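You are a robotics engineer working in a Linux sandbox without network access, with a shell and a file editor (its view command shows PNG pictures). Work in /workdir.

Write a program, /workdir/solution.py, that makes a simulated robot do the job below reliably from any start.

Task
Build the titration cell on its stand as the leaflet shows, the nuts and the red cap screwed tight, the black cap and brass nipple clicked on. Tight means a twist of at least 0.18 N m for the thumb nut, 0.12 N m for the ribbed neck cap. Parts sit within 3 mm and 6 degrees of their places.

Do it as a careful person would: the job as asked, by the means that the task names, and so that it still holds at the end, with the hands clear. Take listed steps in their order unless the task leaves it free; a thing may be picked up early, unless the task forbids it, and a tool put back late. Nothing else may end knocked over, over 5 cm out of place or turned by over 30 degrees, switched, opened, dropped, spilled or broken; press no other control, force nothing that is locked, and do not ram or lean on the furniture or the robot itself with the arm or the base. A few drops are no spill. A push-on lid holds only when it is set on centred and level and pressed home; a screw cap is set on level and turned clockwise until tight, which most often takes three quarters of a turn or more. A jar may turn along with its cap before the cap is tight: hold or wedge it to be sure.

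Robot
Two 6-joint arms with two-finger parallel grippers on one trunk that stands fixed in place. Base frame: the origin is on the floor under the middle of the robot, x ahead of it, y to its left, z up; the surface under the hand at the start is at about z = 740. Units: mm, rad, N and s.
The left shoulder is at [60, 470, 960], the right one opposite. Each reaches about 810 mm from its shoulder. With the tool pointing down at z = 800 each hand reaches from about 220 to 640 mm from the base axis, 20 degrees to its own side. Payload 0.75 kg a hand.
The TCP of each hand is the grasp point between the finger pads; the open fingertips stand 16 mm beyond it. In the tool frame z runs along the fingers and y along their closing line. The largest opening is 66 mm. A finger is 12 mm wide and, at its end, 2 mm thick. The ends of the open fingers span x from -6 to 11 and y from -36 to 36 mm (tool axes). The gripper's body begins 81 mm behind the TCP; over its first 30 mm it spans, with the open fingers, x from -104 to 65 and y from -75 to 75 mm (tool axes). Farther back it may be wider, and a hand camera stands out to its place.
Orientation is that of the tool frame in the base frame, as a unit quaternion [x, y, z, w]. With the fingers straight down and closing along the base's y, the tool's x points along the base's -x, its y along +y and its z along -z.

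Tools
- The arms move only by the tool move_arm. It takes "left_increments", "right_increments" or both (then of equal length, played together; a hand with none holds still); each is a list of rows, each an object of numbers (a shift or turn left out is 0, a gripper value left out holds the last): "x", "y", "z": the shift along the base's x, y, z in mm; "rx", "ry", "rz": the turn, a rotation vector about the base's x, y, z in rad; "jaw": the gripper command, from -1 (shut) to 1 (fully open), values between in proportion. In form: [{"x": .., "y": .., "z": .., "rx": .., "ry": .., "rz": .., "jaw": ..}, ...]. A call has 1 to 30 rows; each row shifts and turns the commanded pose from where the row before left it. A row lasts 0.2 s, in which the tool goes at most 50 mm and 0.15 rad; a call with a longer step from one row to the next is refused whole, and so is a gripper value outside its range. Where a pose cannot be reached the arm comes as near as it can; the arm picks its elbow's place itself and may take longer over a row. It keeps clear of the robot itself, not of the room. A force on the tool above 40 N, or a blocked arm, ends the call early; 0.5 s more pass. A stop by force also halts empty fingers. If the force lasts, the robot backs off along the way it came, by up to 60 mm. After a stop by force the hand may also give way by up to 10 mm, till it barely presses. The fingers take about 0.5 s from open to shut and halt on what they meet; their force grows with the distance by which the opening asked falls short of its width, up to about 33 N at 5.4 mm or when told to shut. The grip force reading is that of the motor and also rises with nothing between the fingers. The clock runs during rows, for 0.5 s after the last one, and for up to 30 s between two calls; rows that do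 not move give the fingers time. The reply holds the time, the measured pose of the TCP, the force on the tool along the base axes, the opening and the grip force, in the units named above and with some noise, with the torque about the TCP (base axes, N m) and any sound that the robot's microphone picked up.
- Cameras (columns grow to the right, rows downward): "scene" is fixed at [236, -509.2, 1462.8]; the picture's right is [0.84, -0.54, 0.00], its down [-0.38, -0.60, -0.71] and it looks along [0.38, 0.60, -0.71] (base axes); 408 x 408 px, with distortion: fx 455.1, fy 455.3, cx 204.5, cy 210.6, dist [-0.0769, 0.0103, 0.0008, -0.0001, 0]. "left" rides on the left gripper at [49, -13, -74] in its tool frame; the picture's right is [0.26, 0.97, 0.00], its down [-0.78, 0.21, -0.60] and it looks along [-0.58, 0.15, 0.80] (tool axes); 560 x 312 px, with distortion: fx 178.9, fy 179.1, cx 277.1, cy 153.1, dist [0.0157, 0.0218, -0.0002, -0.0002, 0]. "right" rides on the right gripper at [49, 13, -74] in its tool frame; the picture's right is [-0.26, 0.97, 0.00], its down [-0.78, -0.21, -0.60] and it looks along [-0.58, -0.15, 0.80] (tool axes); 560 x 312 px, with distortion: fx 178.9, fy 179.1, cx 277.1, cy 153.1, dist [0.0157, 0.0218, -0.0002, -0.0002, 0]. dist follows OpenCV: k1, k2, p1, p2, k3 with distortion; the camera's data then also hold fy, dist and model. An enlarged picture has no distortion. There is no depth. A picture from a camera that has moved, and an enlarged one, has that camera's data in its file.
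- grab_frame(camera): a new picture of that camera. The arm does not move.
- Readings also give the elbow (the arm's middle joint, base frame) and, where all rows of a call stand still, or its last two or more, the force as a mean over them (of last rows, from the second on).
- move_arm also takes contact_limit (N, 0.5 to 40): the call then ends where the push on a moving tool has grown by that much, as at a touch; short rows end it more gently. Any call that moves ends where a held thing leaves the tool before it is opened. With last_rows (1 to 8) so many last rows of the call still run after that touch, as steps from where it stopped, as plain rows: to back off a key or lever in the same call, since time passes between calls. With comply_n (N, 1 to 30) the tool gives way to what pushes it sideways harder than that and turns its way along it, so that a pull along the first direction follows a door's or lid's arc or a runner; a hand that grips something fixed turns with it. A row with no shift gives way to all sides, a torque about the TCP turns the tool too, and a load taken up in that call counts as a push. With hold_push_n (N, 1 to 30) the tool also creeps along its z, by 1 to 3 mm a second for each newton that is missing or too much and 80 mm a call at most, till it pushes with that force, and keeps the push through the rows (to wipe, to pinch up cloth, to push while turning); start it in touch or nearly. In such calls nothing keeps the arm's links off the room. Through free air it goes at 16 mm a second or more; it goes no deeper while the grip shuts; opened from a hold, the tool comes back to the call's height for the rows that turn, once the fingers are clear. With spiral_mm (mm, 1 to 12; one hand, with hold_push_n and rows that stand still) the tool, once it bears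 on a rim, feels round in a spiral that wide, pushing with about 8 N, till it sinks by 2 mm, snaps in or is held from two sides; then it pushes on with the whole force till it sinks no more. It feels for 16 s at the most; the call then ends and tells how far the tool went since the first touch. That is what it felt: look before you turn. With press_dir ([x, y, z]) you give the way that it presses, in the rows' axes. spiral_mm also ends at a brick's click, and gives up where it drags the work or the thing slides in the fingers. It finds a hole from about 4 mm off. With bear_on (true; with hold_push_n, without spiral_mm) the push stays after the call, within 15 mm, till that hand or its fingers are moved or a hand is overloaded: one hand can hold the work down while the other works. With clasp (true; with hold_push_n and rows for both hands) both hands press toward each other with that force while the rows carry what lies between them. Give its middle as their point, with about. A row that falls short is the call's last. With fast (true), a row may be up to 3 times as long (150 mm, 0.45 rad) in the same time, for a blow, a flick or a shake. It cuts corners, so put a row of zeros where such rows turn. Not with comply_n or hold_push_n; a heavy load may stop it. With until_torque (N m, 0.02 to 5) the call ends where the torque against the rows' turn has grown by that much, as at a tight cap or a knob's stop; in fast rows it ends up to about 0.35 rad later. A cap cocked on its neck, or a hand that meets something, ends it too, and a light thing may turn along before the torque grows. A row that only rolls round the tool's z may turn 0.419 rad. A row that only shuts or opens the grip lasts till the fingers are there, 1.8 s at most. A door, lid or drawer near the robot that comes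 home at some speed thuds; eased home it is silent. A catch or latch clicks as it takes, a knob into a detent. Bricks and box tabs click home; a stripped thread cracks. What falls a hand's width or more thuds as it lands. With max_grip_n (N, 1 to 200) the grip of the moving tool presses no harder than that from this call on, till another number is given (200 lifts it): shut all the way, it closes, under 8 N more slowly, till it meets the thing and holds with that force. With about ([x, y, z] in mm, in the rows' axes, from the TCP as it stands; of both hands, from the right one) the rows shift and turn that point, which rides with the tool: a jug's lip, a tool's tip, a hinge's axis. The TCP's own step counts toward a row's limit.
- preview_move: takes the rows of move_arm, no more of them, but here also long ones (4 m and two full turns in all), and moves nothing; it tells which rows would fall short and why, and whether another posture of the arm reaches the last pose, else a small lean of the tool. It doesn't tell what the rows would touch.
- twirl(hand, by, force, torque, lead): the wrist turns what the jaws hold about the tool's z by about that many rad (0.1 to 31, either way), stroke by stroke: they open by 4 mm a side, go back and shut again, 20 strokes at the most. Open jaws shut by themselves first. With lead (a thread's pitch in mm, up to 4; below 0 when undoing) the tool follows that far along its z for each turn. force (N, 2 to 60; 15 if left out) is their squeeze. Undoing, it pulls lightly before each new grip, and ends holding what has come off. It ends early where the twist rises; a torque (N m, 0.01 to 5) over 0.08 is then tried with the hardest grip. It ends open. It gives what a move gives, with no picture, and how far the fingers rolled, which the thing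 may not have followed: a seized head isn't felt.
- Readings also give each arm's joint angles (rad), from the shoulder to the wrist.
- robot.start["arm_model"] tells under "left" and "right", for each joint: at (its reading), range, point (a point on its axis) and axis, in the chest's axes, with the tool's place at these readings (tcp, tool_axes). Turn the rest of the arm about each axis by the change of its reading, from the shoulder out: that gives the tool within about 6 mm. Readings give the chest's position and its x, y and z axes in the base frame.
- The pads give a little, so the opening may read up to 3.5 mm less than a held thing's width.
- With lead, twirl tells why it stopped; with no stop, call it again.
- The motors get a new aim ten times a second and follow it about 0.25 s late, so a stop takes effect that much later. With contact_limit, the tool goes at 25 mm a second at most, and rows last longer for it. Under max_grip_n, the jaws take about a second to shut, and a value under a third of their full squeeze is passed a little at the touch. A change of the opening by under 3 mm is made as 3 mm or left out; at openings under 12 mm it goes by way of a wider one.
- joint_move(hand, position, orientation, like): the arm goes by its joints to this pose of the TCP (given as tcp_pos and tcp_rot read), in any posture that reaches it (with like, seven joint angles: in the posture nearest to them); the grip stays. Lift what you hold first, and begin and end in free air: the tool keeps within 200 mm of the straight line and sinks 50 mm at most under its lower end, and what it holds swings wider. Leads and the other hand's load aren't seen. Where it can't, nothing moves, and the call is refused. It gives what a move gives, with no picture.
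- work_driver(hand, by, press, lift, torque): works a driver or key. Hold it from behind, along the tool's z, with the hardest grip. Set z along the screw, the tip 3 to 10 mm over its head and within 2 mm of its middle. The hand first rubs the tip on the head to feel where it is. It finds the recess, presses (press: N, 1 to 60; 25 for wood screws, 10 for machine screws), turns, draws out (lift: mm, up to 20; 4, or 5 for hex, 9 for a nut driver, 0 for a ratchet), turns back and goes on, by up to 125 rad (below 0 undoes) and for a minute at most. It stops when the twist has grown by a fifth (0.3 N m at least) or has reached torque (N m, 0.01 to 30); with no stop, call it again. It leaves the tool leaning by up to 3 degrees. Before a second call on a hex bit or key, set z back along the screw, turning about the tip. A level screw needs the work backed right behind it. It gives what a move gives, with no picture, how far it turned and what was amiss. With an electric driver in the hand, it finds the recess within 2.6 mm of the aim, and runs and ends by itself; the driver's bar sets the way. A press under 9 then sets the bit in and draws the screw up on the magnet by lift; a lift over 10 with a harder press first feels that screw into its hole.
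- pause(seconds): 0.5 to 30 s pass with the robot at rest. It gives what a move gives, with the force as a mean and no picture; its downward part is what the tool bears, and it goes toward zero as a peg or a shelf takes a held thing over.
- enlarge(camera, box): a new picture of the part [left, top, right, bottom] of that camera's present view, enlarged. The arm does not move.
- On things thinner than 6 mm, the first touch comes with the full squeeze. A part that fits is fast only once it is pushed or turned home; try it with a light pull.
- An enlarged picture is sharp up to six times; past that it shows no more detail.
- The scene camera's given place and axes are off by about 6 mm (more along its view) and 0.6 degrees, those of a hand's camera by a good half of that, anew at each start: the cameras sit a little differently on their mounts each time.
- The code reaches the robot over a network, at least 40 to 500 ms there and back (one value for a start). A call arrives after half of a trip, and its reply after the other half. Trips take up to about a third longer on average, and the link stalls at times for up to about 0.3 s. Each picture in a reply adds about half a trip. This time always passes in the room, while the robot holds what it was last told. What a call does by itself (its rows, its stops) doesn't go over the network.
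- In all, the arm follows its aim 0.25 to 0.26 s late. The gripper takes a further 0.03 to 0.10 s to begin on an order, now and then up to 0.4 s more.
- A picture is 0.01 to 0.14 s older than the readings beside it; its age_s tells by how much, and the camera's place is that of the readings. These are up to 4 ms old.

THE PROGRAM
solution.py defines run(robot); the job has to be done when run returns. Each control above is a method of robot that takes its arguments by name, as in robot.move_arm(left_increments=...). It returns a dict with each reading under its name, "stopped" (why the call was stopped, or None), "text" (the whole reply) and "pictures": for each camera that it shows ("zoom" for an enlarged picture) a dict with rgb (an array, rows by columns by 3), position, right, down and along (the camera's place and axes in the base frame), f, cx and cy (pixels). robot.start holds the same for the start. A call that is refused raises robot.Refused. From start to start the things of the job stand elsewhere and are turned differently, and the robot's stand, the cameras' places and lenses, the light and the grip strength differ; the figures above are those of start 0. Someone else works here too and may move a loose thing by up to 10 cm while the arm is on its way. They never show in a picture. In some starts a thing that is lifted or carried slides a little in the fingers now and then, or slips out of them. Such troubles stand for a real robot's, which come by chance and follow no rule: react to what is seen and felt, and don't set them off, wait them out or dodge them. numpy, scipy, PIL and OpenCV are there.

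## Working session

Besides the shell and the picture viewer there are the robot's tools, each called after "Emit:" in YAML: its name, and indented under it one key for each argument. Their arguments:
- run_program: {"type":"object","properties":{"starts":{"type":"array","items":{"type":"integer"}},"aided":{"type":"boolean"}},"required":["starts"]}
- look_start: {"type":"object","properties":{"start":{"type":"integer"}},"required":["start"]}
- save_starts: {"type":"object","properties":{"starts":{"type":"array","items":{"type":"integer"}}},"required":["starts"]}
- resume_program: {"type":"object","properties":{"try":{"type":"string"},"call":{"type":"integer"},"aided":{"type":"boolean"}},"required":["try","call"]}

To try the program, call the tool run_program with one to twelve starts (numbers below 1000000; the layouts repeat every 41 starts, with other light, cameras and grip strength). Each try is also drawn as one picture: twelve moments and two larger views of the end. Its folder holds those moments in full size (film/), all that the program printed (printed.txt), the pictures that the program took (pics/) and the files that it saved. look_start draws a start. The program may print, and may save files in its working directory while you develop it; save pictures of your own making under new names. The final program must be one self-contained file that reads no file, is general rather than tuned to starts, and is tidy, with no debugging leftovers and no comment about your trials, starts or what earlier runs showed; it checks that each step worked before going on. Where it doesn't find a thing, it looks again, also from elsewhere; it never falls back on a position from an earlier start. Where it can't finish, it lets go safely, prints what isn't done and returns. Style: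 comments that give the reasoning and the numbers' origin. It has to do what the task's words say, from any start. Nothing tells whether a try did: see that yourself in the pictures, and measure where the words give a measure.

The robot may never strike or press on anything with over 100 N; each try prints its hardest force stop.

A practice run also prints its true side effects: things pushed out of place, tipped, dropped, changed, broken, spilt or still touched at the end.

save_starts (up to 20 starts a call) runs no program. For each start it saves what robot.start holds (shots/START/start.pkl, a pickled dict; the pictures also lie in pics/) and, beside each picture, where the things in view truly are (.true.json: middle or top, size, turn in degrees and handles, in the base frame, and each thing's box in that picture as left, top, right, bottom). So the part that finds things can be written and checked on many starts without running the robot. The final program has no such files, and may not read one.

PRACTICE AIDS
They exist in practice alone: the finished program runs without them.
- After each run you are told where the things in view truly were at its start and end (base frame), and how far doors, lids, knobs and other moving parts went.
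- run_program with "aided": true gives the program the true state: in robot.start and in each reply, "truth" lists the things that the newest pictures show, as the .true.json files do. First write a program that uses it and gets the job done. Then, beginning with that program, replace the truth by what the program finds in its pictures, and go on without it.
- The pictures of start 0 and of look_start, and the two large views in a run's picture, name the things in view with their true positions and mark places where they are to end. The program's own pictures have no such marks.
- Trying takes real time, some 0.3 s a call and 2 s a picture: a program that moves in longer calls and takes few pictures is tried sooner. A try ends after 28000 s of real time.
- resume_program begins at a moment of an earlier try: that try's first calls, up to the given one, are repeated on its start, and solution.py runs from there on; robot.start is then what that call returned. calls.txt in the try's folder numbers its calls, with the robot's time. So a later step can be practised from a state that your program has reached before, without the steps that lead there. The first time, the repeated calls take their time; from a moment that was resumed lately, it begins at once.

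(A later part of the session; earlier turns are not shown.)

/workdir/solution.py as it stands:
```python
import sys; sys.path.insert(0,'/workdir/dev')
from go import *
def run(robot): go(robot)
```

```bash
cd /workdir && cat src/50_vision.py src/70_find.py
```

```text
# ----------------------------------------------------------------------------
# Seeing: the outlines of known solids are laid on the edges of a picture.
# ----------------------------------------------------------------------------

# An edge counts by half where the colour changes by this much to a pixel,
# which is about three times the cameras' grain after smoothing.
EDGE = 4.0
# A hand's camera aims along this line above its picture's middle, clear of the fingers.
SIGHT = unit([0, -0.45, 1])
# The corners of the part of the bench that the hands can work on.
BENCH = (230, -330), (790, 560)


class Camera(Frame):
    def __init__(self, robot, belief, name, arms, arm=None):
        picture = robot.start["pictures"][name]
        p, R = self.given(picture)
        # The spreads are the task's figures for how the mounts differ.
        spread = [6, 6, 8, 0.01, 0.01, 0.01]
        if arm:
            p0, R0, _, _ = arm.chain(arm.q)
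            p, R, spread = (p - p0) @ R0, R0.T @ R, [3, 3, 3, 0.006, 0.006, 0.006]
        super().__init__(belief, arm, p, R, spread)
        self.robot, self.name, self.arms, self.mount = robot, name, arms, (p, R)
        self.lens = picture["f"], np.array([picture["cx"], picture["cy"]]), picture["dist"][:2]
        self.size = np.array(picture["rgb"].shape[1::-1])

    @staticmethod
    def given(picture):
        axes = np.array([picture["right"], picture["down"], picture["along"]]).T
        return np.array(picture["position"], float), Rotation.from_matrix(axes).as_matrix()

    def pixels(self, P, pose=None):
        """Where points lie in the whole, distorted picture."""
        (p, R), (f, centre, (k1, k2)) = pose or self.pose(), self.lens
        X = (P - p) @ R
        x = np.clip(X[..., :2] / np.maximum(X[..., 2:], 1), -3, 3)
        rr = np.minimum((x * x).sum(-1, keepdims=True), 3)
        return f * x * (1 + k1 * rr + k2 * rr * rr) + centre

    def shoot(self, P=None, margin=0.0):
        """A view enlarged round the points and a margin (mm), or else the whole."""
        low, high = np.zeros(2), self.size.astype(float)
        if P is not None:
            u = np.clip(self.pixels(P), 0, self.size)
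            extra = margin * self.lens[0] / norm(P.mean(0) - self.pose()[0])
            # Beyond six times a picture shows no more.
            half = self.size * np.clip(((np.ptp(u, axis=0) + 2 * extra) / self.size).max(), 1 / 6, 1) / 2
            middle = np.clip((u.min(0) + u.max(0)) / 2, half, self.size - half)
            low, high = np.maximum(middle - half, 0), np.minimum(middle + half, self.size)
        picture = self.robot.enlarge(camera=self.name, box=[*low.tolist(), *high.tolist()])["pictures"]["zoom"]
        if self.parent:
            # The arm may have crept since it was read; the picture tells by how much.
            p, R = self.given(picture)
            R = R @ self.mount[1].T
            self.parent.q = self.parent.sharpened(self.parent.q, p - R @ self.mount[0], R)
        return View(self, picture)


class View:
    """An undistorted picture."""

    def __init__(self, camera, picture):
        self.camera, self.f = camera, picture["f"]
        self.centre = np.array([picture["cx"], picture["cy"]])
        self.image = cv2.GaussianBlur(picture["rgb"].astype(np.float32), (0, 0), 0.8)
        self.size = np.array(self.image.shape[1::-1])
        self.hands = [body for arm in camera.arms for body in arm.bodies()[:2 if arm is camera.parent else None]]
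        self.maps = None
        self.refresh()

    def refresh(self):
        self.eye, self.axes = self.camera.pose()

    def project(self, P):
        X = (P - self.eye) @ self.axes
        return self.f * X[..., :2] / np.maximum(X[..., 2:], 1e-3) + self.centre

    def hit(self, u, z):
        """Where the sight lines through pixels come down to the height z."""
        rays = (u - self.centre) / self.f @ self.axes.T[:2] + self.axes[:, 2]
        return self.eye + rays * ((z - self.eye[2]) / np.minimum(rays[..., 2], -0.1))[..., None]

    def scale(self):
        """Pixels to a mm on the bench."""
        return self.f / norm(self.hit(self.size / 2, TABLE) - self.eye)

    def inside(self, u, margin=3):
        return ((u > margin) & (u < self.size - 1 - margin)).all(-1)

    def across(self, P, T):
        """The direction, in the picture, across edges with these tangents."""
        return unit(self.project(P + 0.05 * T) - self.project(P))[..., ::-1] * [1, -1]

    def rates(self, P, n, about):
        """How a shift, and a turn round `about`, move the points along n (px)."""
        X = (P - self.eye) @ self.axes
        g = (np.c_[n, -(n * X[:, :2]).sum(1) / X[:, 2]] * self.f / X[:, 2:]) @ self.axes.T
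        return np.c_[g, np.cross(P - about, g)]

    def outline(self, body, blockers, margin=3):
        """Those edge points of a body that the camera can see, 6 px apart."""
        P, T, N = body.edges(self.eye, max(6 * norm(body.middle - self.eye) / self.f, 0.8))
        seen = np.flatnonzero(self.inside(self.project(P), margin))
        # Tested a hair off the surface, and toward the eye where one solid meets another.
        test = P + 0.05 * N + 0.8 * unit(self.eye - P)
        for blocker in [body] + blockers:
            seen = seen[~blocker.hides(self.eye, test[seen])]
        return P[seen], T[seen]

    def peaks(self, u, n, reach):
        """Offsets and strengths (0 to 1) of the edges crossed by short lines along n."""
        s = np.arange(-reach - 2, reach + 3, dtype=np.float32)
        profile = 0
        for k in (-2.5, 0, 2.5):
            at = ((u + k * n[:, ::-1] * [1, -1])[:, None] + s[:, None] * n[:, None]).astype(np.float32)
            profile = profile + cv2.remap(self.image, at[..., 0], at[..., 1], cv2.INTER_LINEAR,
                                          borderMode=cv2.BORDER_REPLICATE)
        slope = norm(profile[:, 2:] - profile[:, :-2]) / 6
        a, b, c = slope[:, :-2], slope[:, 1:-1], slope[:, 2:]
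        top = (b >= a) & (b > c) & (b > 0.3 * EDGE)
        offsets = s[2:-2] + np.where(top, 0.5 * (a - c) / np.minimum(a - 2 * b + c, -1e-6), 0)
        return offsets, np.where(top, b * b / (b * b + EDGE ** 2), 0)

    def edge_maps(self):
        """At half size, for each of 12 directions: how much an edge stands out there."""
        if self.maps is None:
            small = cv2.resize(self.image, None, fx=0.5, fy=0.5, interpolation=cv2.INTER_AREA)
            gx, gy = (cv2.Sobel(small, cv2.CV_32F, *d) / 16 for d in ((1, 0), (0, 1)))
            xx, xy, yy = (gx * gx).sum(2), (gx * gy).sum(2), (gy * gy).sum(2)
            total, maps = xx + yy + 1e-6, []
            for angle in np.arange(12) * np.pi / 6:
                along = np.clip(((xx - yy) * np.cos(angle) + 2 * xy * np.sin(angle)) / total, 0, 1)
                m = (along ** 3 * total / (total + EDGE ** 2)).astype(np.float32)
                m = cv2.GaussianBlur(cv2.dilate(m, np.ones((2, 2))), (0, 0), 1.0)
                maps.append(m - 0.7 * cv2.blur(m, (15, 15)))
            self.maps = np.array(maps)
        return self.maps

    def tints(self):
        """Red and blue against green, and brightness (of less weight: it goes with
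        the light), as logarithms of their ratios to the bench top. That takes out
        the camera's cast; the top is the pale thing that fills most of a view."""
        ratios = np.log((self.image + 10) / (np.percentile(self.image, 70, (0, 1)) + 10))
        return ratios @ np.array([[1, -1, 0], [0, -1, 1], [0.133, 0.133, 0.133]], np.float32).T

    def blobs(self, colour, radius, blockers, shelves):
        """Patches about so wide that have this colour or, with no colour given, any edges:
        their strength, their pixel and the height of the top that they lie on. That is the
        bench's or a shelf's (a body and a block of it); other blockers are left out."""
        if colour is None:
            mask = self.edge_maps().max(0).clip(0)
        else:
            mask = (norm(self.tints()[::2, ::2] - colour) < 0.45 * norm(colour)).astype(np.float32)
        v, u = 2 * np.mgrid[0:mask.shape[0]:2, 0:mask.shape[1]:2]
        pixels, floor = np.c_[u.ravel(), v.ravel()], np.full(u.size, TABLE)
        for body, block in shelves:
            top = body.p[2] + block.middle[2] + block.half[2]
            floor[(block.distance(body.local(self.hit(pixels, top))) < 1) & (floor < top)] = top
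        P = self.hit(pixels, floor + 1.5)
        taken = ((P[:, :2] < BENCH[0]) | (P[:, :2] > BENCH[1])).any(1)
        for blocker in blockers:
            taken |= blocker.hides(self.eye, P)
        floor, square = floor.reshape(u.shape), np.ones((3, 3))
        taken = cv2.dilate(taken.reshape(u.shape).astype(np.uint8), square) | (
            cv2.morphologyEx(floor, cv2.MORPH_GRADIENT, square) > 1)
        mask = mask * (1 - cv2.resize(taken, mask.shape[::-1]))
        size = radius * self.scale() / 2
        inner, outer = (cv2.GaussianBlur(mask, (0, 0), k * size, borderType=cv2.BORDER_CONSTANT) for k in (0.7, 1.6))
        strength = inner - outer
        tops = np.argwhere((strength == cv2.dilate(strength, np.ones((7, 7)))) & (strength > 0.015))
        return [(strength[y, x], 2.0 * np.array([x, y]), floor[y // 2, x // 2]) for y, x in tops]

    def shifts(self, P, T, reach, count):
        """The best few shifts (px) of an outline, each with its score."""
        maps, half, skip = self.edge_maps(), int(reach / 2) + 1, max(1, len(P) // 250)
        P, T = P[::skip], T[::skip]
        directions = np.round(bearing(self.across(P, T).T) / np.pi * 12).astype(int) % 12
        score = np.zeros((2 * half + 1, 2 * half + 1), np.float32)
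        for (x, y), d in zip(np.round((self.project(P) - 0.5) / 2).astype(int) - half, directions):
            x0, y0 = max(x, 0), max(y, 0)
            part = maps[d, y0:max(y + 2 * half + 1, 0), x0:max(x + 2 * half + 1, 0)]
            score[y0 - y:y0 - y + part.shape[0], x0 - x:x0 - x + part.shape[1]] += part
        best = []
        for _ in range(count):
            y, x = np.unravel_index(score.argmax(), score.shape)
            best.append((score[y, x] / len(P), 2.0 * np.array([x - half, y - half])))
            score[max(y - 3, 0):y + 4, max(x - 3, 0):x + 4] = -np.inf
        return best


class Fit:
    """Moves things, as far as what is known allows, onto the edges of one view."""

    def __init__(self, view, things, blockers):
        self.view, self.things, self.blockers = view, things, blockers
        self.bodies = [thing.body() for thing in things]
        self.A = np.vstack([thing.jacobian(body.middle) - view.camera.jacobian(body.middle)
                            for thing, body in zip(things, self.bodies)])
        # The models are a little off too: by 0.06 mm, and 0.2 % in size, hence in depth.
        self.prior = self.A @ things[0].belief.cov @ self.A.T
        for i, body in enumerate(self.bodies):
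            ray = 0.002 * (body.middle - view.eye)
            self.prior[6 * i:6 * i + 6, 6 * i:6 * i + 6] += (
                np.diag([0.06] * 3 + [0.1 / body.size] * 3) ** 2 + np.pad(np.outer(ray, ray), (0, 3)))
        self.twist, self.information, self.support, self.count = None, None, None, None

    def outlines(self, twist, margin=3):
        bodies = [b.moved(x, b.middle) for b, x in zip(self.bodies, twist.reshape(-1, 6))]
        return [self.view.outline(b, [o for o in bodies if o is not b] + self.blockers, margin)
                for b in bodies]

    def starts(self, count):
        """First guesses: where a search finds the first thing and those that go with it."""
        view, middle, size = self.view, self.bodies[0].middle, len(self.prior)
        together = [i for i, thing in enumerate(self.things) if thing.rides_on(self.things[0])]
        outlines = self.outlines(np.zeros(size), -100)
        P, T = (np.vstack(a) for a in zip(*[outlines[i] for i in together]))
        if len(P) < 8:
            return [np.zeros(size)]
        # What is uncertain splits into shifts of the outline, which are searched
        # all at once, and changes of its shape, which are tried one by one.
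        G = np.pad(view.rates(np.array([P.mean(0)] * 2), np.eye(2), middle), ((0, 0), (0, size - 6)))
        spread = G @ self.prior @ G.T
        gain = np.linalg.solve(spread, G @ self.prior).T
        reach = 3 * np.sqrt(np.linalg.eigvalsh(spread)[1])
        values, vectors = np.linalg.eigh(self.prior - gain @ G @ self.prior)
        root = vectors * np.sqrt(np.maximum(values, 0))
        _, change, modes = np.linalg.svd(view.rates(P, view.across(P, T), middle) @ root[:6] / len(P) ** 0.5, False)
        levels = [np.linspace(-1, 1, 2 * n + 1) * 2.4 * n / (n + 0.5) for n in np.minimum(
            (change[:3] / 2.2).astype(int), (5, 2, 1))]
        found = []
        for level in itertools.product(*levels):
            twist = root @ modes[:3].T @ level
            if norm(level) < 2.7:
                outlines = self.outlines(twist, -reach / 2)
                P, T = (np.vstack(a) for a in zip(*[outlines[i] for i in together]))
                for score, shift in view.shifts(P, T, reach + 2, count) if len(P) > 7 else ():
                    found.append((score, twist + gain @ shift))
        found.sort(key=lambda f: -f[0])
        return [twist for _, twist in found[:count]] or [np.zeros(size)]

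    def refine(self, twist, blurs):
        """Each point is drawn to the edges near it, `near` shrinking from round to round."""
        view, stiffness, size = self.view, np.linalg.inv(self.prior), len(self.prior)
        for blur in blurs:
            outlines = self.outlines(twist)
            owner = np.concatenate([np.full(len(P), i) for i, (P, _) in enumerate(outlines)])
            count = np.bincount(owner, minlength=len(outlines))
            if len(owner) < 8:
                return twist, np.zeros((size, size)), 0.0 * count, count
            P, T = (np.vstack(a) for a in zip(*outlines))
            n, J, step = view.across(P, T), np.zeros((len(P), size)), np.zeros(size)
            offsets, strengths = view.peaks(view.project(P), n, int(3 * blur) + 2)
            for i, body in enumerate(self.bodies):
                mine = owner == i
                J[mine, 6 * i:6 * i + 6] = view.rates(P[mine], n[mine], body.middle + twist[6 * i:6 * i + 3])
            for _ in range(6):
                pull = strengths * np.exp(-0.5 * ((offsets - (J @ step)[:, None]) / blur) ** 2)
                total = pull.sum(1)
                weight = total / (total + 0.25)
                # Neighbouring points err together, so each counts for a quarter.
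                weighted = J.T * weight / (4 * blur ** 2)
                information = weighted @ J
                step = np.linalg.solve(information + stiffness,
                                       weighted @ ((pull * offsets).sum(1) / (total + 1e-9)) - stiffness @ twist)
            twist = twist + step
        support = np.bincount(owner, weight, len(count)) / np.maximum(count, 1)
        return twist, information, support / [thing.kind.bold for thing in self.things], count

    def run(self, count=3):
        def merit(result):
            twist, _, support, points = result
            return support @ points / (points.sum() + 10) - 0.002 * twist @ np.linalg.solve(self.prior, twist)

        self.twist, self.information, self.support, self.count = max(
            (self.refine(twist, (5, 2.5, 1.4, 0.9)) for twist in self.starts(count)), key=merit)
        return self

    def accept(self):
        self.things[0].belief.update(self.A, self.prior, self.twist, self.information)


# ----------------------------------------------------------------------------
# Finding things whose place is not known.
# ----------------------------------------------------------------------------

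def lying_spread(kind, R):
    """How well the place of a thing is known that has been found or set down."""
    on_side = abs(R[2, 2]) < 0.7
    return [2.5, 2.5, 0.05 + 0.4 * on_side, 0.03 * on_side, 0.03 * on_side, 0.02 * kind.keyed + 0.1 * on_side]


class Finder(Bench):
    # A thing in full view shows edges along 0.5 to 0.75 of its outline;
    # laid on some other thing, the outline gets 0.4 at most.
    SURE, LIKELY, MAYBE = 0.6, 0.45, 0.3
    # Points whose views, about 200 by 350 mm each, cover the bench with overlap.
    GRID = [np.array([x, y, TABLE + 10]) for i, y in enumerate((400, 220, 40, -70, -220))
            for x in (380, 520, 660)[::(-1) ** i]]

    def overlook(self, target, margin=105, arm=None, swung=0.0, tilt=0.15, roll=0.0, distance=330):
        """Views from high above, as steep as the arm's reach allows: one, or none."""
        arm = arm or (self.left if target[1] > 0 else self.right)
        camera, tilts = arm.camera, np.r_[np.arange(tilt, 1.0, 0.15), np.arange(tilt, -0.5, -0.15)[1:]]
        with contextlib.suppress(Hitch):
            self.park(arm.other)
            room = Room(self, arm)
            for tilt in tilts:
                R = tool(bearing(target - arm.shoulder) + swung, tilt, roll)
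                q = arm.solve(target - R @ (camera.p + camera.R @ SIGHT * distance), R)
                if arm.strain(q) < 4 and room.left(q, OPENING) >= 22:
                    self.go(arm, q, OPENING)
                    return [camera.shoot(target[None], margin)]
        return []

    def taken(self, kind, pose):
        """True if a thing could not lie there: within another, or where one like it is."""
        surface, middle = kind.skin @ pose[1].T + pose[0], Body(kind.solids, *pose).middle
        return any(t.body().clearance(surface, 0) < -3 or t.kind is kind and norm(t.body().middle - middle) < 15
                   for t in self.things)

    def match(self, thing, family, view, pixel, floor, rests):
        """How well the thing, resting on the floor in one of these ways and with its
        patch near the pixel, can be made to fit: a share of its outline, and the pose."""
        kind, blockers, guesses = thing.kind, self.blockers(view, family), []
        patch, reach = kind.patch[:3], (6 + 0.5 * kind.patch[3]) * view.scale()
        for rest in rests:
            # A turn by one step moves the outline by 7 px, the width of an edge in the maps.
            size = norm((kind.skin - patch) @ rest[:2].T).max() * view.scale()
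            turns = int(2 * np.pi * size / 7) if kind.keyed or abs(rest[2, 2]) < 0.9 else 1
            height = floor - ((kind.skin - patch) @ rest[2]).min()
            for R in (rz(2 * np.pi * i / turns) @ rest for i in range(turns)):
                P, T = view.outline(Body(kind.solids, view.hit(pixel, height) - R @ patch, R), [], -reach)
                for score, shift in view.shifts(P, T, reach, 1) if len(P) > 7 else ():
                    guesses.append((score * len(P) ** 0.5, view.hit(pixel + shift, height) - R @ patch, R))
        best, tried = (0.0, None), []
        for _, p, R in sorted(guesses, key=lambda guess: -guess[0]):
            if len(tried) < 3 and all(abs(R - other).max() > 0.15 for other in tried):
                tried.append(R)
                thing.put(None, p, R, [4, 4, 1, 0.01, 0.01, 0.04])
                fit = Fit(view, family, blockers).run(1)
                whole = sum(len(view.outline(body, [], -np.inf)[0]) for body in fit.bodies)
                found = fit.bodies[0].moved(fit.twist[:6], fit.bodies[0].middle)
                share = fit.support @ fit.count / (fit.count.sum() + 0.4 * (whole - fit.count.sum()))
                pose = np.r_[found.p[:2], p[2]], turn(EZ * fit.twist[5]) @ R
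                if share > best[0] and not self.taken(kind, pose):
                    best = share, pose
        return best

    def pick_out(self, thing, family, views, fallen):
        """The best match among the likeliest patches of some views."""
        kind, best = thing.kind, (0.0, None)
        shelves = [(t.body(), solid) for t in self.things for solid in t.kind.solids
                   if fallen and isinstance(solid, Block) and lean(t.pose()[1]) < 0.1]
        blobs = [(view, *blob) for view in views
                 for blob in view.blobs(kind.colour, kind.patch[3], self.blockers(view, family), shelves)]
        for view, strength, pixel, floor in sorted(blobs, key=lambda blob: -blob[1])[:10 if fallen else 6]:
            m = self.match(thing, family, view, pixel, floor, kind.rests() if fallen else [np.eye(3)])
            self.log("  blob", thing.name, strength, views.index(view), m[0], m[1] and m[1][0], m[1] and lean(m[1][1]) / DEG)
            best = max(best, m, key=lambda match: match[0])
            if best[0] > self.SURE:
                break
        return best

    def find(self, thing, views=(), fallen=False):
        """Looks in the given views, then round its last place and on over the whole
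        bench, and then all over again from other sides. What has fallen may lie on
        any of its sides, and on other things."""
        family, last = self.family(thing), np.r_[thing.pose()[0][:2], TABLE + 10]
        self.things = [t for t in self.things if t not in family]
        points = [last] + sorted(self.GRID, key=lambda point: norm(point - last))
        fresh = ((self.overlook(point, 115, swung=swung, tilt=tilt), sweep)
                 for sweep, (swung, tilt) in enumerate(((0, 0.15), (0.6, 0.45), (-0.6, 0.45))) for point in points)
        best = 0.0, None
        for views, sweep in itertools.chain([(views, 0)], fresh):
            share, pose = self.pick_out(thing, family, views, fallen)
            # A look from nearer tells a true match from a chance one.
            if self.MAYBE < share and (fallen or share < self.SURE):
                body = Body(thing.kind.solids, *pose)
                views = self.overlook(body.middle, body.size + 15, tilt=0.3, distance=200 + body.size)
                share, pose = self.pick_out(thing, family, views, fallen) if views else (share, pose)
            self.log("find", thing.name, share, pose and pose[0])
            # Once the whole bench has shown nothing better, a fainter match will do.
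            share, pose = best = max(best, (share, pose), key=lambda match: match[0])
            if share > self.LIKELY - 0.04 * sweep:
                thing.put(None, *pose, lying_spread(thing.kind, pose[1]))
                self.things += family
                return
        raise Trouble("the %s is nowhere to be seen" % thing.name)

    def calibrate(self, stand):
        """Finds each arm's errors by looking at the stand from unlike postures."""
        stand.loosen([25, 25, 0, 0, 0, 0.06])
        for arm in self.arms:
            seen = 0
            # The first views are fitted far from the truth; they are taken again at the end.
            for tilt, swung, roll in ((0.1, 0, 0), (0.7, -0.4, 0.5), (0.6, 0.4, -0.6), (0.3, 0.3, 1.2),
                                      (0.4, -0.3, -1.2), (0.75, 0, 0), (0.1, 0, 0)):
                for view in self.overlook(stand.point(0, 0, 60), 95, arm, swung, tilt, roll, 290):
                    seen += self.fit(view, stand)
            if seen < 4:
                raise Trouble("the %s hand's camera does not make out the stand" % arm.side)

    def find_leaflet(self):
        """It leans by 30 degrees at the far end of the hands' reach, and only has to
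        be kept clear of. Its panels look alike, so the fit is begun at several places."""
        leaflet = self.add("leaflet", LEAFLET)
        guesses = [(None, (720, y, TABLE + 3), ry(30 * DEG)) for y in range(-40, 260, 35)]
        for tilt, arm in itertools.product((0.9, 0.7, 0.5), self.arms):
            for view in self.overlook(np.array([760, 130, 850.0]), 280, arm, tilt=tilt, distance=480):
                if self.try_out(view, leaflet, guesses, [15, 12, 2, 0.005, 0.01, 0.04]):
                    self.log("leaflet", leaflet.p)
                    self.things.append(leaflet)
                    return

    def survey(self):
        stand = self.add("stand", STAND)
        self.find(stand)
        # Its two long sides are alike but for the label, which faces the worker.
        if stand.R[0, 1] < 0:
            stand.R = stand.R @ rz(np.pi)
        self.calibrate(stand)
        self.find_leaflet()
        tray, rack = self.add("tray", TRAY), self.add("rack", RACK)
        for name, (kind, x, y) in POCKETS.items():
            self.add(name, kind, Seat(tray, (x, y, 4 - kind.foot), 6))
        for name, (kind, x) in HOLES.items():
            self.add(name, kind, Seat(rack, (x, 0, RACK.top), -kind.foot))
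        views = [view for point in self.GRID for view in self.overlook(point)]
        for thing in [tray, rack] + [self.add(name, kind) for name, kind in LOOSE.items()]:
            self.find(thing, views)
```

```bash
cd /workdir && cat src/80_skills.py
```

```text
# ----------------------------------------------------------------------------
# Planning: which hand takes a part, how, and by way of which place.
# ----------------------------------------------------------------------------

def on_bench(kind, place, R, keyed=False):
    """Seats on the bench top. A round thing on its side gets two, as a hand may have it by either half."""
    at = np.r_[place[:2] - R[:2] @ kind.skin.mean(0), TABLE - (kind.skin @ R[2]).min()]
    return [Seat(None, at, 4, R @ rz(half), keyed) for half in (0, np.pi)[:1 + (lean(R) > 0.3)]]


def squared(kind, hand):
    """The same hold on a round thing, but with its y along the fingers' closing line."""
    return hand if kind.keyed else compose((np.zeros(3), rz(np.pi / 2 - bearing(hand[1][:, 1]))), hand)


# A way to bring a thing to a seat; `hand` is the hand's pose in the thing's axes. Its ease is 12 at best.
Way = collections.namedtuple("Way", "ease arm hand seat")
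NO_WAY = Way(-25.0, None, None, None)


class Planner(Finder):
    TILTS = np.array([0, 10, 20, 28, 35, 41, 46, 51, 57]) * DEG
    SWINGS = np.array([0, 12, -12, 25, -25, 40, -40, 55, -55, 75, -75]) * DEG

    def ease(self, room, pose, gap, rise):
        """How good a place for the hand, and the way up from it, is: clearance up to 6 mm,
        less strain. The fingers' model is on the stout side and may just graze something."""
        postures, spare = [room.arm.solve(*raised(pose, height)) for height in (0, rise / 2, rise)], 6.0
        strain = max(map(room.arm.strain, postures))
        for q in postures:
            if strain == np.inf or (spare := room.left(q, gap, spare)) < -0.3:
                return -np.inf
        return min(spare, 8 * spare - 7) - strain

    def grasps(self, arm, thing, grip, tilt, rise):
        """Ways to take a thing at this tilt, the easiest first: their ease, and the hand."""
        room, pose = Room(self, arm, skip=[] if thing.kind.keyed else [thing], alone=True), thing.pose()
        ahead, axis, ways = bearing(thing.point(*grip.at, 0) - arm.shoulder), pose[1][:, 2], []
        turns = [(ahead + swung, tilt) for swung in self.SWINGS]
        if abs(axis[2]) < 0.7:
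            turns = itertools.product((bearing(axis), bearing(-axis)), {tilt, -tilt})
        floor = pose[0][2] + (thing.kind.skin @ pose[1][2]).min()
        for azimuth, slant in turns:
            R = tool(azimuth, slant)
            for place in grip.places(pose[1].T @ R):
                # The fingertips stay 1.2 mm over what the thing rests on.
                p = thing.point(*place)
                p -= R[:, 2] * max(floor + 1.2 + 5 * np.sin(tilt) - (p + R @ [3.5, 0, 16])[2], 0) / np.cos(tilt)
                ways.append((self.ease(room, (p, R), grip.width + 10, rise) - 0.5 * abs(wrap(azimuth - ahead)),
                             compose(inverse(pose), (p, R))))
        return sorted(ways, key=lambda way: -way[0])

    def setting(self, arm, thing, seat, hand):
        """The ease of the best turn of a thing in its seat for a hand that holds it so, and that turn."""
        room = Room(self, arm, skip=[thing], alone=True, berth=0 if seat.base else 12)
        pose, hand = seat.pose(), squared(thing.kind, hand)
        ahead = bearing(pose[0] - arm.shoulder) - bearing(pose[1] @ hand[1][:, 1]) + np.pi / 2
        swings = [wrap(-ahead)] if seat.keyed else self.SWINGS if seat.base else np.arange(-165, 170, 15) * DEG
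        # On the bench, or if the grip has come out low, the fingertips may land first, by up to 4 mm.
        hover = 4 if thing.parent is arm or not seat.base else 0
        poses = {swung: raised(compose(seat.pose(ahead + swung), hand), hover) for swung in swings}
        return max((self.ease(room, pose, thing.kind.grip.width + seat.play, seat.entry + 25) - 0.5 * abs(swung),
                    ahead + swung) for swung, pose in poses.items())

    def plan(self, thing, seats):
        """The way that suits both the taking and the setting best."""
        kind, best = thing.kind, NO_WAY
        if thing.parent in self.arms:
            holds = [(6.0, thing.parent, inverse((thing.p, thing.R)))]
        else:
            # A wide thing, held off its middle, turns in a tilted grip more readily.
            holds = [(ease - (8 if kind.radius > 30 else 2) * tilt, arm, hand)
                     for arm, tilt in itertools.product(self.arms, self.TILTS) for ease, hand in
                     self.grasps(arm, thing, kind.grip, tilt, 30 - kind.foot)[:None if kind.keyed else 4]]
        for (ease, arm, hand), seat in itertools.product(sorted(holds, key=lambda hold: -hold[0]), seats):
            if ease + 6 > best.ease:
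                way = Way(ease + self.setting(arm, thing, seat, hand)[0], arm, hand, seat)
                best = max(best, way, key=lambda way: way.ease)
        return best

    def effort(self, p, tilt):
        """For each arm, the strain of a hand at this point."""
        return np.array([min(arm.strain(arm.solve(p, tool(bearing(p - arm.shoulder), tilt))), 100)
                         for arm in self.arms])

    def free_places(self, thing, ends, avoid=()):
        """Places on the bench with some 45 mm of room round the thing, the best first: two
        for each choice of the hands that take it from, or bring it to, the ends."""
        bodies, room = [t.body() for t in self.things if t is not thing] + list(avoid), thing.body().size + 45
        grid = np.array([[x, y, TABLE + 5] for x in range(290, 600, 20) for y in range(-280, 480, 20)])
        free = np.array([min(body.clearance(p[None], room) for body in bodies) - room for p in grid])
        here = np.array([self.effort(p + 20 * EZ, 0) for p in grid])
        there = [np.min([self.effort(end + 30 * EZ, tilt) + 6 * tilt for tilt in self.TILTS], 0) for end in ends]
        places = []
        for hands in itertools.product((0, 1), repeat=len(ends)):
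            worth = free - 0.02 * norm(grid - ends[0]) - 2 * sum(here[:, i] + e[i] for i, e in zip(hands, there))
            for handicap in (0, 10):
                places.append((worth.max() - handicap, grid[worth.argmax()]))
                worth[norm(grid - places[-1][1]) < 50] = -np.inf
        return [p for worth, p in sorted(places, key=lambda place: -place[0]) if worth > -100]

    def detour(self, thing, seats):
        """The best two ways, to a place on the bench and on from there to one of the seats."""
        kind, now, best = thing.kind, (thing.parent, thing.p, thing.R), (NO_WAY, NO_WAY)
        turns = [(rz(heading * DEG) @ rest, lean(rest) > 1) for rest in kind.rests() if lean(rest) < 2.2
                 for heading in range(0, 360, 30 if lean(rest) > 1 else 360)]
        for place in self.free_places(thing, [thing.pose()[0], seats[0].pose()[0]]):
            for R, keyed in turns:
                first = self.plan(thing, on_bench(kind, place, R, keyed))
                if first.arm:
                    # Supposing it lay there:
                    spin = self.setting(first.arm, thing, first.seat, first.hand)[1]
                    thing.parent, (thing.p, thing.R) = None, first.seat.pose(spin)
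                    best = max(best, (first, self.plan(thing, seats)), key=lambda ways: sum(w.ease for w in ways))
                    thing.parent, thing.p, thing.R = now
            if min(way.ease for way in best) > -2:
                break
        return best


# ----------------------------------------------------------------------------
# Handling: taking a part, and setting it into its seat.
# ----------------------------------------------------------------------------

class Hands(Planner):
    # How far a thing may have slid between the pads: along them, and turning about the closing line.
    SLIDE = np.array([2.5, 0.1, 3.5, 0.005, 0.03, 0.005])

    def steer(self, arm, goal, step=4.0, **options):
        """Straight to the goal. Returns by how much the hand has missed it."""
        path = arm.line(arm.pose(), goal, step)
        if path is None:
            raise Hitch("the %s hand cannot reach its goal" % arm.side)
        arm.follow(path, **options)
        return arm.pose()[0] - goal[0]

    def sink(self, arm, goal, heights, within):
        """Steps down through these heights over the goal. A joint that turns back
        crosses its friction and misses by some mm, so a hand that is not within
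        so many mm sideways rises and comes down anew."""
        for _ in range(4):
            for height in heights:
                miss = self.steer(arm, raised(goal, height), 6)
                self.log("   sink %.1f" % height, miss, arm.force)
            if norm(miss[:2]) < within:
                break
            within, heights = 1.2 * within, heights[-1] + np.array([14, 7, 3, 0])

    def reach(self, arm, goal, within):
        """Sinks onto the goal; the last 3 mm go by halves, as the joints move in jerks."""
        self.sink(arm, goal, (12, 7, 3), within)
        for share in (0.35, 0, 0, 0):
            high = arm.pose()[0][2] - goal[0][2]
            if high > 0.8:
                self.steer(arm, raised(goal, share * high))

    def rise(self, arm, height):
        self.steer(arm, raised(arm.pose(), height), 6, learn=0.3)

    def see(self, camera, thing, *others, least=0.4):
        return self.fit(camera.shoot(thing.body().corners, 10), thing, *others, least=least)

    def expect(self, camera, thing):
        if not self.see(camera, thing):
            raise Hitch("it is not where it was")

    def grasp(self, arm, thing, grip, hand):
        """Brings the fingers down round the thing and shuts them."""
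        self.park(arm.other)
        rise = min(max(thing.kind.top - grip.band[0] + 25, 40), 60)
        while rise > 25 and arm.solve(*raised(compose(thing.pose(), hand), rise)) is None:
            rise -= 8
        self.go(arm, arm.solve(*raised(compose(thing.pose(), hand), rise)), jaw=grip.width + 10)
        # A light tray or rack slides a little whenever a part is taken from it.
        root = thing.supports()[-1]
        root.loosen([2, 2, 0, 0, 0, 0.02 * root.kind.keyed])
        self.expect(arm.camera, thing)
        self.steer(arm, raised(compose(thing.pose(), hand), 20), 8)
        self.expect(arm.camera, thing)
        goal = compose(thing.pose(), hand)
        self.reach(arm, goal, 2.5)
        arm.jaw(0)
        self.log("grasped", thing.name, arm.gap, grip.width, arm.pose()[0] - goal[0], arm.force)
        if not max(grip.width - 4.5, 0.5) < arm.gap < grip.width + 3:
            arm.jaw(grip.width + 10)
            raise Hitch("the fingers missed it")
        arm.held = arm.gap

    def take(self, thing, way):
        """Lifts a thing clear of a pocket, a hole or its seat, and of low things near it."""
        arm, kind = way.arm, thing.kind
        if thing.parent is arm:
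            return
        lift = max(28 - kind.foot * (lean(thing.pose()[1]) < 1), (way.seat.entry + 12) * (thing.parent is way.seat.base))
        self.grasp(arm, thing, kind.grip, way.hand)
        thing.hand_to(arm, [1, 0.3, 1, 0.015, 0.03, 0.015])
        # The pads have drawn it to the middle between them, and square to them.
        local = np.r_[kind.grip.at, kind.grip.band[0] + 4]
        held, R = thing.p + thing.R @ local, swing(thing.R[:, 2], unit(thing.R[:, 2] * [1, 0, 1])) @ thing.R
        held[1] = np.sign(held[1]) * kind.grip.wall
        thing.p, thing.R = inverse(squared(kind, inverse((held - R @ local, R))))
        self.rise(arm, lift)
        self.log("lifted", arm.gap, arm.force)

    def refit(self, arm, thing):
        """Seeks a held thing that has turned between the pads. True if it is found."""
        pads = np.array([3.5, 0, 11])
        guesses = [(arm, pads + ry(a) @ (thing.p - pads), ry(a) @ thing.R) for a in np.arange(-90, 91, 10) * DEG]
        view = arm.camera.shoot(arm.point(*pads)[None], thing.body().size + 20)
        found = self.try_out(view, thing, guesses, [3.5, 0.3, 4.5, 0.01, 0.08, 0.01])
        if not found:
            thing.put(*guesses[len(guesses) // 2], self.SLIDE)
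        return found

    def hand_for(self, thing, seat, spin, height):
        """The hand's pose that has the held thing so high over its seat."""
        return compose(raised(seat.pose(spin), height), inverse((thing.p, thing.R)))

    def measure(self, arm, thing, seat, spread):
        """Fits the seat's parts and the held thing in both hands' cameras."""
        chain = seat.base.supports()
        chain[-1].loosen([0.4, 0.4, 0, 0, 0, 0.004])
        thing.loosen(spread)
        around = np.array([thing.point(0, 0, thing.kind.foot - 8), thing.point(0, 0, min(thing.kind.top, 20))])
        seat_seen = thing_seen = False
        for camera in (arm.other.camera, arm.camera):
            view = camera.shoot(around, thing.kind.radius + 20)
            placed = self.fit(view, *chain, judged=len(chain))
            seat_seen |= placed
            # Without the seat, an error of the other arm would be laid on the thing.
            thing_seen |= (placed or camera is arm.camera) and self.fit(view, thing)
        if not (seat_seen and thing_seen):
            raise Hitch("it has slid in the fingers" if seat_seen else "its seat is not where it was")

    def line_up(self, arm, thing, seat):
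        """Holds the thing just over its seat, measured from two sides. Returns its turn."""
        spin = self.setting(arm, thing, seat, inverse((thing.p, thing.R)))[1]
        self.park(arm.other)
        self.go(arm, arm.solve(*self.hand_for(thing, seat, spin, seat.entry + 16)))
        mouth = seat.pose()[0] + (seat.entry + thing.kind.foot + 8) * EZ
        seated = arm.bodies(arm.solve(*self.hand_for(thing, seat, spin, 0)))
        self.vantage(arm.other, mouth, [thing.body(), seat.base.body()], thing.kind.radius + 22,
                     [mouth - arm.camera.pose()[0]], seated)
        self.measure(arm, thing, seat, self.SLIDE)
        return spin

    def lower(self, arm, thing, seat, spin, aside, press):
        """Feels its way down. Returns how high over its seat the thing stays."""
        def goal(height):
            p, R = self.hand_for(thing, seat, spin, height)
            return p + aside, R

        self.sink(arm, goal(seat.entry), (10, 6.5, 3.5), 2.0)
        free, height = arm.force[2], seat.entry + 3.5
        above = thing.pose()[0][2] - seat.pose()[0][2]
        while True:
            careful = above > seat.entry - 6 or above < 7
            height = min(height, above) - 2.0 if careful else max(above - 16, 4)
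            miss = self.steer(arm, goal(height), learn=0)
            above = thing.pose()[0][2] - seat.pose()[0][2]
            self.log("   lower %.1f %.1f" % (height, above), miss, arm.force)
            limit = 4.0 if above > seat.entry - 2.5 else press
            if arm.force[2] - free > limit or height < above - 2 - limit or above < -4:
                return above

    def insert(self, arm, thing, seat, spin, press):
        """Lowers the thing into its seat; where it lands on the rim, it rises, is
        measured anew and is tried a little to another side."""
        for attempt in range(14):
            # The tries go round by the golden angle, so that none is like an earlier one. Every
            # other one starts nearer to the hand, as a tilted hand yields outward when it touches.
            aside = 0.7 * (attempt > 1) * rz(2.4 * attempt)[:, 0] - attempt % 2 * arm.pose()[1][:, 2] * [2, 2, 0]
            above = self.lower(arm, thing, seat, spin, aside, press)
            if above < seat.entry - 2.5:
                return above
            self.steer(arm, self.hand_for(thing, seat, spin, seat.entry + 13), learn=0.3)
            self.measure(arm, thing, seat, [0.5, 0.1, 1, 0.02, 0.03, 0.005])
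        raise Hitch("it does not go into its place")

    def release(self, arm, thing, seat, spin, above=0.0):
        arm.jaw(thing.kind.grip.width + seat.play)
        thing.put(seat.base, seat.at + above * EZ, rz(spin) @ seat.R, [0.5, 0.5, 0.5, 0.01, 0.01, 0.01])
        self.rise(arm, min(thing.kind.top - thing.kind.grip.band[0] + 20, 40))

    def shift(self, thing, way):
        """Brings a thing to a seat on the bench."""
        arm, seat = way.arm, way.seat
        self.take(thing, way)
        spin = self.setting(arm, thing, seat, inverse((thing.p, thing.R)))[1]
        self.go(arm, arm.solve(*self.hand_for(thing, seat, spin, 25)))
        thing.loosen(self.SLIDE)
        self.see(arm.camera, thing)
        self.lower(arm, thing, seat, spin, np.zeros(3), 3.0)
        self.release(arm, thing, seat, spin)
        thing.put(None, thing.p, thing.R, lying_spread(thing.kind, thing.R))
        self.expect(arm.camera, thing)

    def put_down(self, thing, avoid=()):
        """Brings a thing to a free place on the bench. Where the hand cannot turn it
        to any side that it rests on, it is let go leaning on its foot."""
        places = self.free_places(thing, [thing.pose()[0]], avoid)
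        for R in thing.kind.rests() + [ry(angle) for angle in (1.2, 0.8, 0.4, 0)]:
            way = self.plan(thing, [seat for place in places for seat in on_bench(thing.kind, place, R)])
            if way.arm:
                return self.shift(thing, way)
        raise Trouble("no hand can set the %s down" % thing.name)

    def fetch(self, thing, seats):
        """Takes a thing so that it can be set into one of the seats, if need be
        after setting it down elsewhere or on another side. Returns the way."""
        for _ in range(8):
            way = self.plan(thing, seats)
            first, second = self.detour(thing, seats) if way.ease < -5 else (NO_WAY, NO_WAY)
            self.log("plan", thing.name, *[(round(w.ease), w.arm.side, round(lean(-w.hand[1]) / DEG)) for w in (way, first, second) if w.arm])
            if way.arm and min(first.ease, second.ease) < way.ease + 3:
                # Once it is in the hand, the plan is made anew for the hold as it has come out.
                if thing.parent is way.arm:
                    return way
                self.take(thing, way)
            elif first.arm:
                self.shift(thing, first)
            else:
                break
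        raise Trouble("no hand can bring the %s to its place" % thing.name)

    def seated(self, thing, seat, cameras=(), within=1.5):
        """True if a thing sits level in its seat, no more than so many mm too high,
        as the cameras measure it or, with none given, as it was last seen."""
        if thing.parent is not seat.base:
            return False
        if cameras:
            thing.loosen([1, 1, 2, 0.04, 0.04, 0])
            # Seen along its axis, a cocked part looks as if it were seated; so all have to agree.
            if not all(self.see(camera, thing, *seat.base.supports()[:2], least=0.48) for camera in cameras):
                raise Hitch("it is not in its place")
        off = thing.p - seat.at
        self.log("SEATED", thing.name, off, lean(thing.R) / DEG)
        if norm(off[:2]) > 2.5 or off[2] > within or lean(thing.R) > 5 * DEG:
            return False
        # It bears on its seat, unless a thread or a catch holds it up.
        thing.put(seat.base, thing.p - (within <= 1.5) * off[2] * EZ,
                  rz(bearing(thing.R[:, 0])), [0.3, 0.3, 0.15, 0.001, 0.001, 0.005 * thing.kind.keyed])
        return True

    def place(self, thing, seat, within=1.5, press=5.0):
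        """Sets a thing into its seat, unless it is there. True if it then sits well."""
        if self.seated(thing, seat, (), within):
            return True
        arm = self.fetch(thing, [seat]).arm
        spin = self.line_up(arm, thing, seat)
        self.save(thing.name + " over")
        above = self.insert(arm, thing, seat, spin, press)
        self.release(arm, thing, seat, spin, np.clip(above, 0, within) if within > 1.5 else 0)
        return self.seated(thing, seat, [arm.other.camera, arm.camera], within)
```

```bash
cd /workdir && cat src/82_fasten.py; cat dev/go.py; cat dev/build.py
```

```text
# ----------------------------------------------------------------------------
# Fastening: screwing tight and pressing home.
# ----------------------------------------------------------------------------

class Fitter(Hands):
    STROKE = 2.7      # the last joint turns to 3.05 rad either way

    def upright(self, arm, seat):
        """The pose of a hand that stands on the seat's axis, at the start of a
        stroke, with its tips 7.5 mm over the seat: clear of it, and on the
        part both before and after its way down the thread."""
        p = seat.pose()[0] + (7.5 + 16) * EZ
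        q = arm.solve(p, tool(bearing(p - arm.shoulder), 0))
        if q is None:
            raise Trouble("the %s hand cannot stand over the thread" % arm.side)
        return arm.pose(np.r_[q[:5], -arm.sign * self.STROKE])

    def centre(self, arm, goal):
        """A hand that is some mm off the axis swings the part round in a circle, and the stand walks."""
        for _ in range(3):
            if norm((arm.pose()[0] - goal[0]) * [1, 1, 0.4]) > 2.3:
                self.steer(arm, raised(goal, 20), 6)
                self.reach(arm, goal, 1.5)
                arm.relax()
                self.log("  centred", arm.pose()[0] - goal[0])

    def twist(self, arm, torque):
        """Turns on in small steps. True once the mean of three readings, whose noise is
        0.03 N m, shows the torque; False if the stroke ends or the grip slips first."""
        def felt(by):
            return arm.roll(arm.sign * arm.aim[5] + by, 0.1)[arm.side + "_torque"][2]

        reading, gap = felt(0), arm.gap
        while not (reading > torque - 0.03 and np.mean([reading, felt(0), felt(0)]) >= torque):
            self.log("   twist", reading, arm.force, arm.gap)
            if arm.sign * arm.aim[5] > self.STROKE + 0.15 or arm.gap < gap - 2:
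                return False
            reading = felt(0.05)
        self.log("   twist", reading, arm.force, arm.gap)
        return True

    def stroke(self, arm, thing, height, torque):
        """Grips a part that stands so high on its thread, and turns it on. True if it is tight."""
        arm.jaw(0)
        if abs(arm.gap - thing.kind.grip.width) > 3:
            return False
        # A stop comes 0.35 s late, so the last two turns go slowly: at 0.07 rad
        # to a row the cap, which firms by 1.5 N m per rad, gains 0.18 N m meanwhile.
        snug = arm.roll(self.STROKE, 0.4 if height > 2.5 else 0.07, until_torque=0.1)["stopped"]
        self.log("  snug", arm.gap, arm.sign * arm.q[5], bool(snug))
        return bool(snug) and self.twist(arm, torque)

    def screw_on(self, thing, seat, torque):
        """Sets a part on the start of its thread and turns it until it is tight."""
        if not self.place(thing, seat, seat.entry - 2.5):
            return False
        arm, stand = self.arms[self.effort(seat.pose()[0] + 25 * EZ, 0).argmin()], self.named["stand"]
        wide, tight = thing.kind.grip.width + 12, False
        self.park(arm.other)
        self.go(arm, arm.solve(*raised(self.upright(arm, seat), 36)), jaw=wide)
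        # A nut takes about seven strokes and the cap three.
        for _ in range(14):
            stand.loosen([2, 2, 0, 0, 0, 0.015])
            thing.loosen([0, 0, 1.5, 0, 0, 0])
            if not self.see(arm.camera, thing, seat.base):
                raise Hitch("it is not where it was")
            goal, height = self.upright(arm, seat), thing.p[2] - seat.at[2]
            self.log("stroke", height, arm.pose()[0] - goal[0], arm.force, stand.p)
            if tight and height < 2.5:
                break
            self.centre(arm, goal)
            if tight:
                # Stiff while still high, it sits cocked; a stroke backward lets it drop level.
                arm.roll(self.STROKE, 0.4)
                arm.jaw(0)
                arm.roll(-self.STROKE, 0.2)
            tight = not tight and self.stroke(arm, thing, height, torque)
            self.log("  turned", arm.gap, arm.sign * arm.q[5], tight)
            arm.jaw(wide)
            arm.roll(-self.STROKE, 0.4)
        self.rise(arm, 35)
        return tight and self.seated(thing, seat, [arm.camera], 2.5)

    def press(self, thing, grip):
        """Presses on a part with shut fingertips, as pads that only hold it by its
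        sides slide before it snaps. Returns the arm."""
        _, arm, hand = max(((ease - 8 * tilt, arm, hand) for arm in self.arms for tilt in self.TILTS[:4]
                            for ease, hand in self.grasps(arm, thing, grip, tilt, 35)), key=lambda way: way[0])
        self.park(arm.other)
        self.go(arm, arm.solve(*raised(compose(thing.pose(), hand), 30)), jaw=16)
        thing.loosen([0.5, 0.5, 0, 0, 0, 0])
        self.expect(arm.camera, thing)
        goal = compose(thing.pose(), hand)
        self.sink(arm, goal, (16, 10, 6, 2.5), 1.2)
        arm.jaw(0)
        self.steer(arm, goal, learn=0)
        # The task gives 6 to 30 N for a push fit; the robot stops at 40. The
        # joints' friction takes up to half of the force that is asked for.
        for force in range(2, 62, 4):
            if arm.snapped or arm.force[2] > 33 or arm.bear(arm.solve(*goal), force)["stopped"]:
                break
            self.log("   bear", force, arm.pose()[0] - goal[0], arm.force, arm.gap)
        arm.relax()
        arm.jaw(16)
        self.rise(arm, 30)
        return arm

    def click_on(self, thing, seat, grip):
        """Sets a part on its pin and presses it until it is heard to snap. Its catch
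        takes anywhere in the last 2 mm, so the height alone does not tell."""
        if not any(arm.snapped for arm in self.arms):
            if not self.place(thing, seat, 4.0, 3.0):
                return False
        if not any(arm.snapped for arm in self.arms):
            self.seated(thing, seat, [self.press(thing, grip).camera], 4.0)
        return any(arm.snapped for arm in self.arms)
from harness import *
import traceback,glob,re
class Rig(Dev,Job):
    stop=None
    def save(s,name):
        Dev.save(s,name.replace(' ','_'))
        if name==s.stop: raise KeyboardInterrupt
    def work(s):
        if not hasattr(s,'done'): s.done=[]
        if not hasattr(s,'to_do'): s.to_do=[n for n in [*POCKETS,*LOOSE,*HOLES] if n not in s.done]
        if not s.done:
            s.survey(); s.done.append('survey'); s.save('survey')
        stand=s.named['stand']
        if 'stand' not in s.done:
            s.persist(stand,None,lambda: s.pull_near(stand)); s.done.append('stand'); s.save('stand')
        for step in s.steps():
            if step[1] not in s.done:
                s.fit_part(*step); s.done.append(step[1]); s.save(step[1])
        s.withdraw()
def homes(g):
    for t in g.named.values():
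        if isinstance(t.home,tuple): t.home=Seat(*t.home,6 if t.home[0].name=='tray' else -t.kind.foot)
def resume(robot,run,name):
    d=glob.glob('/workdir/runs/%s'%run)[0]; n=int(re.findall(r'SAVED %s call (\d+)'%name,open(d+'/log.txt').read())[-1])
    g=restore(d+'/state_%s.pkl'%name,robot,n)
    kinds={'stand':STAND,'tray':TRAY,'rack':RACK,'leaflet':LEAFLET,**LOOSE,**{k:v[0] for k,v in {**POCKETS,**HOLES}.items()}}
    for k,t in g.named.items(): t.kind=kinds[k]
    homes(g)
    return g
def go(robot,stop=None,state=None):
    if state: g=resume(robot,*state)
    else: g=Rig(Log(robot))
    g.stop=stop
    try: g.work(); print('ALL DONE')
    except KeyboardInterrupt: print('stopped after',stop)
    except Exception as e:
        g.log('FAILED',traceback.format_exc()); g.save('failed'); print('FAILED after',g.done[-1:],repr(e)); g.withdraw()
    g.log('cpu',time.process_time())
    return g
import glob,sys,re
def text(upto='99'):
    return ''.join(open(f).read() for f in sorted(glob.glob('/workdir/src/*.py')) if f.split('/')[-1][:2]<=upto)
def final():
    return ''.join(l for l in text().splitlines(True) if not re.match(r'\s*self\.(log|save)\(',l))
if __name__=='__main__':
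    open('/workdir/dev/core.py','w').write(text())
    if len(sys.argv)>1: open('/workdir/solution.py','w').write(final()); compile(final(),'solution.py','exec')
```

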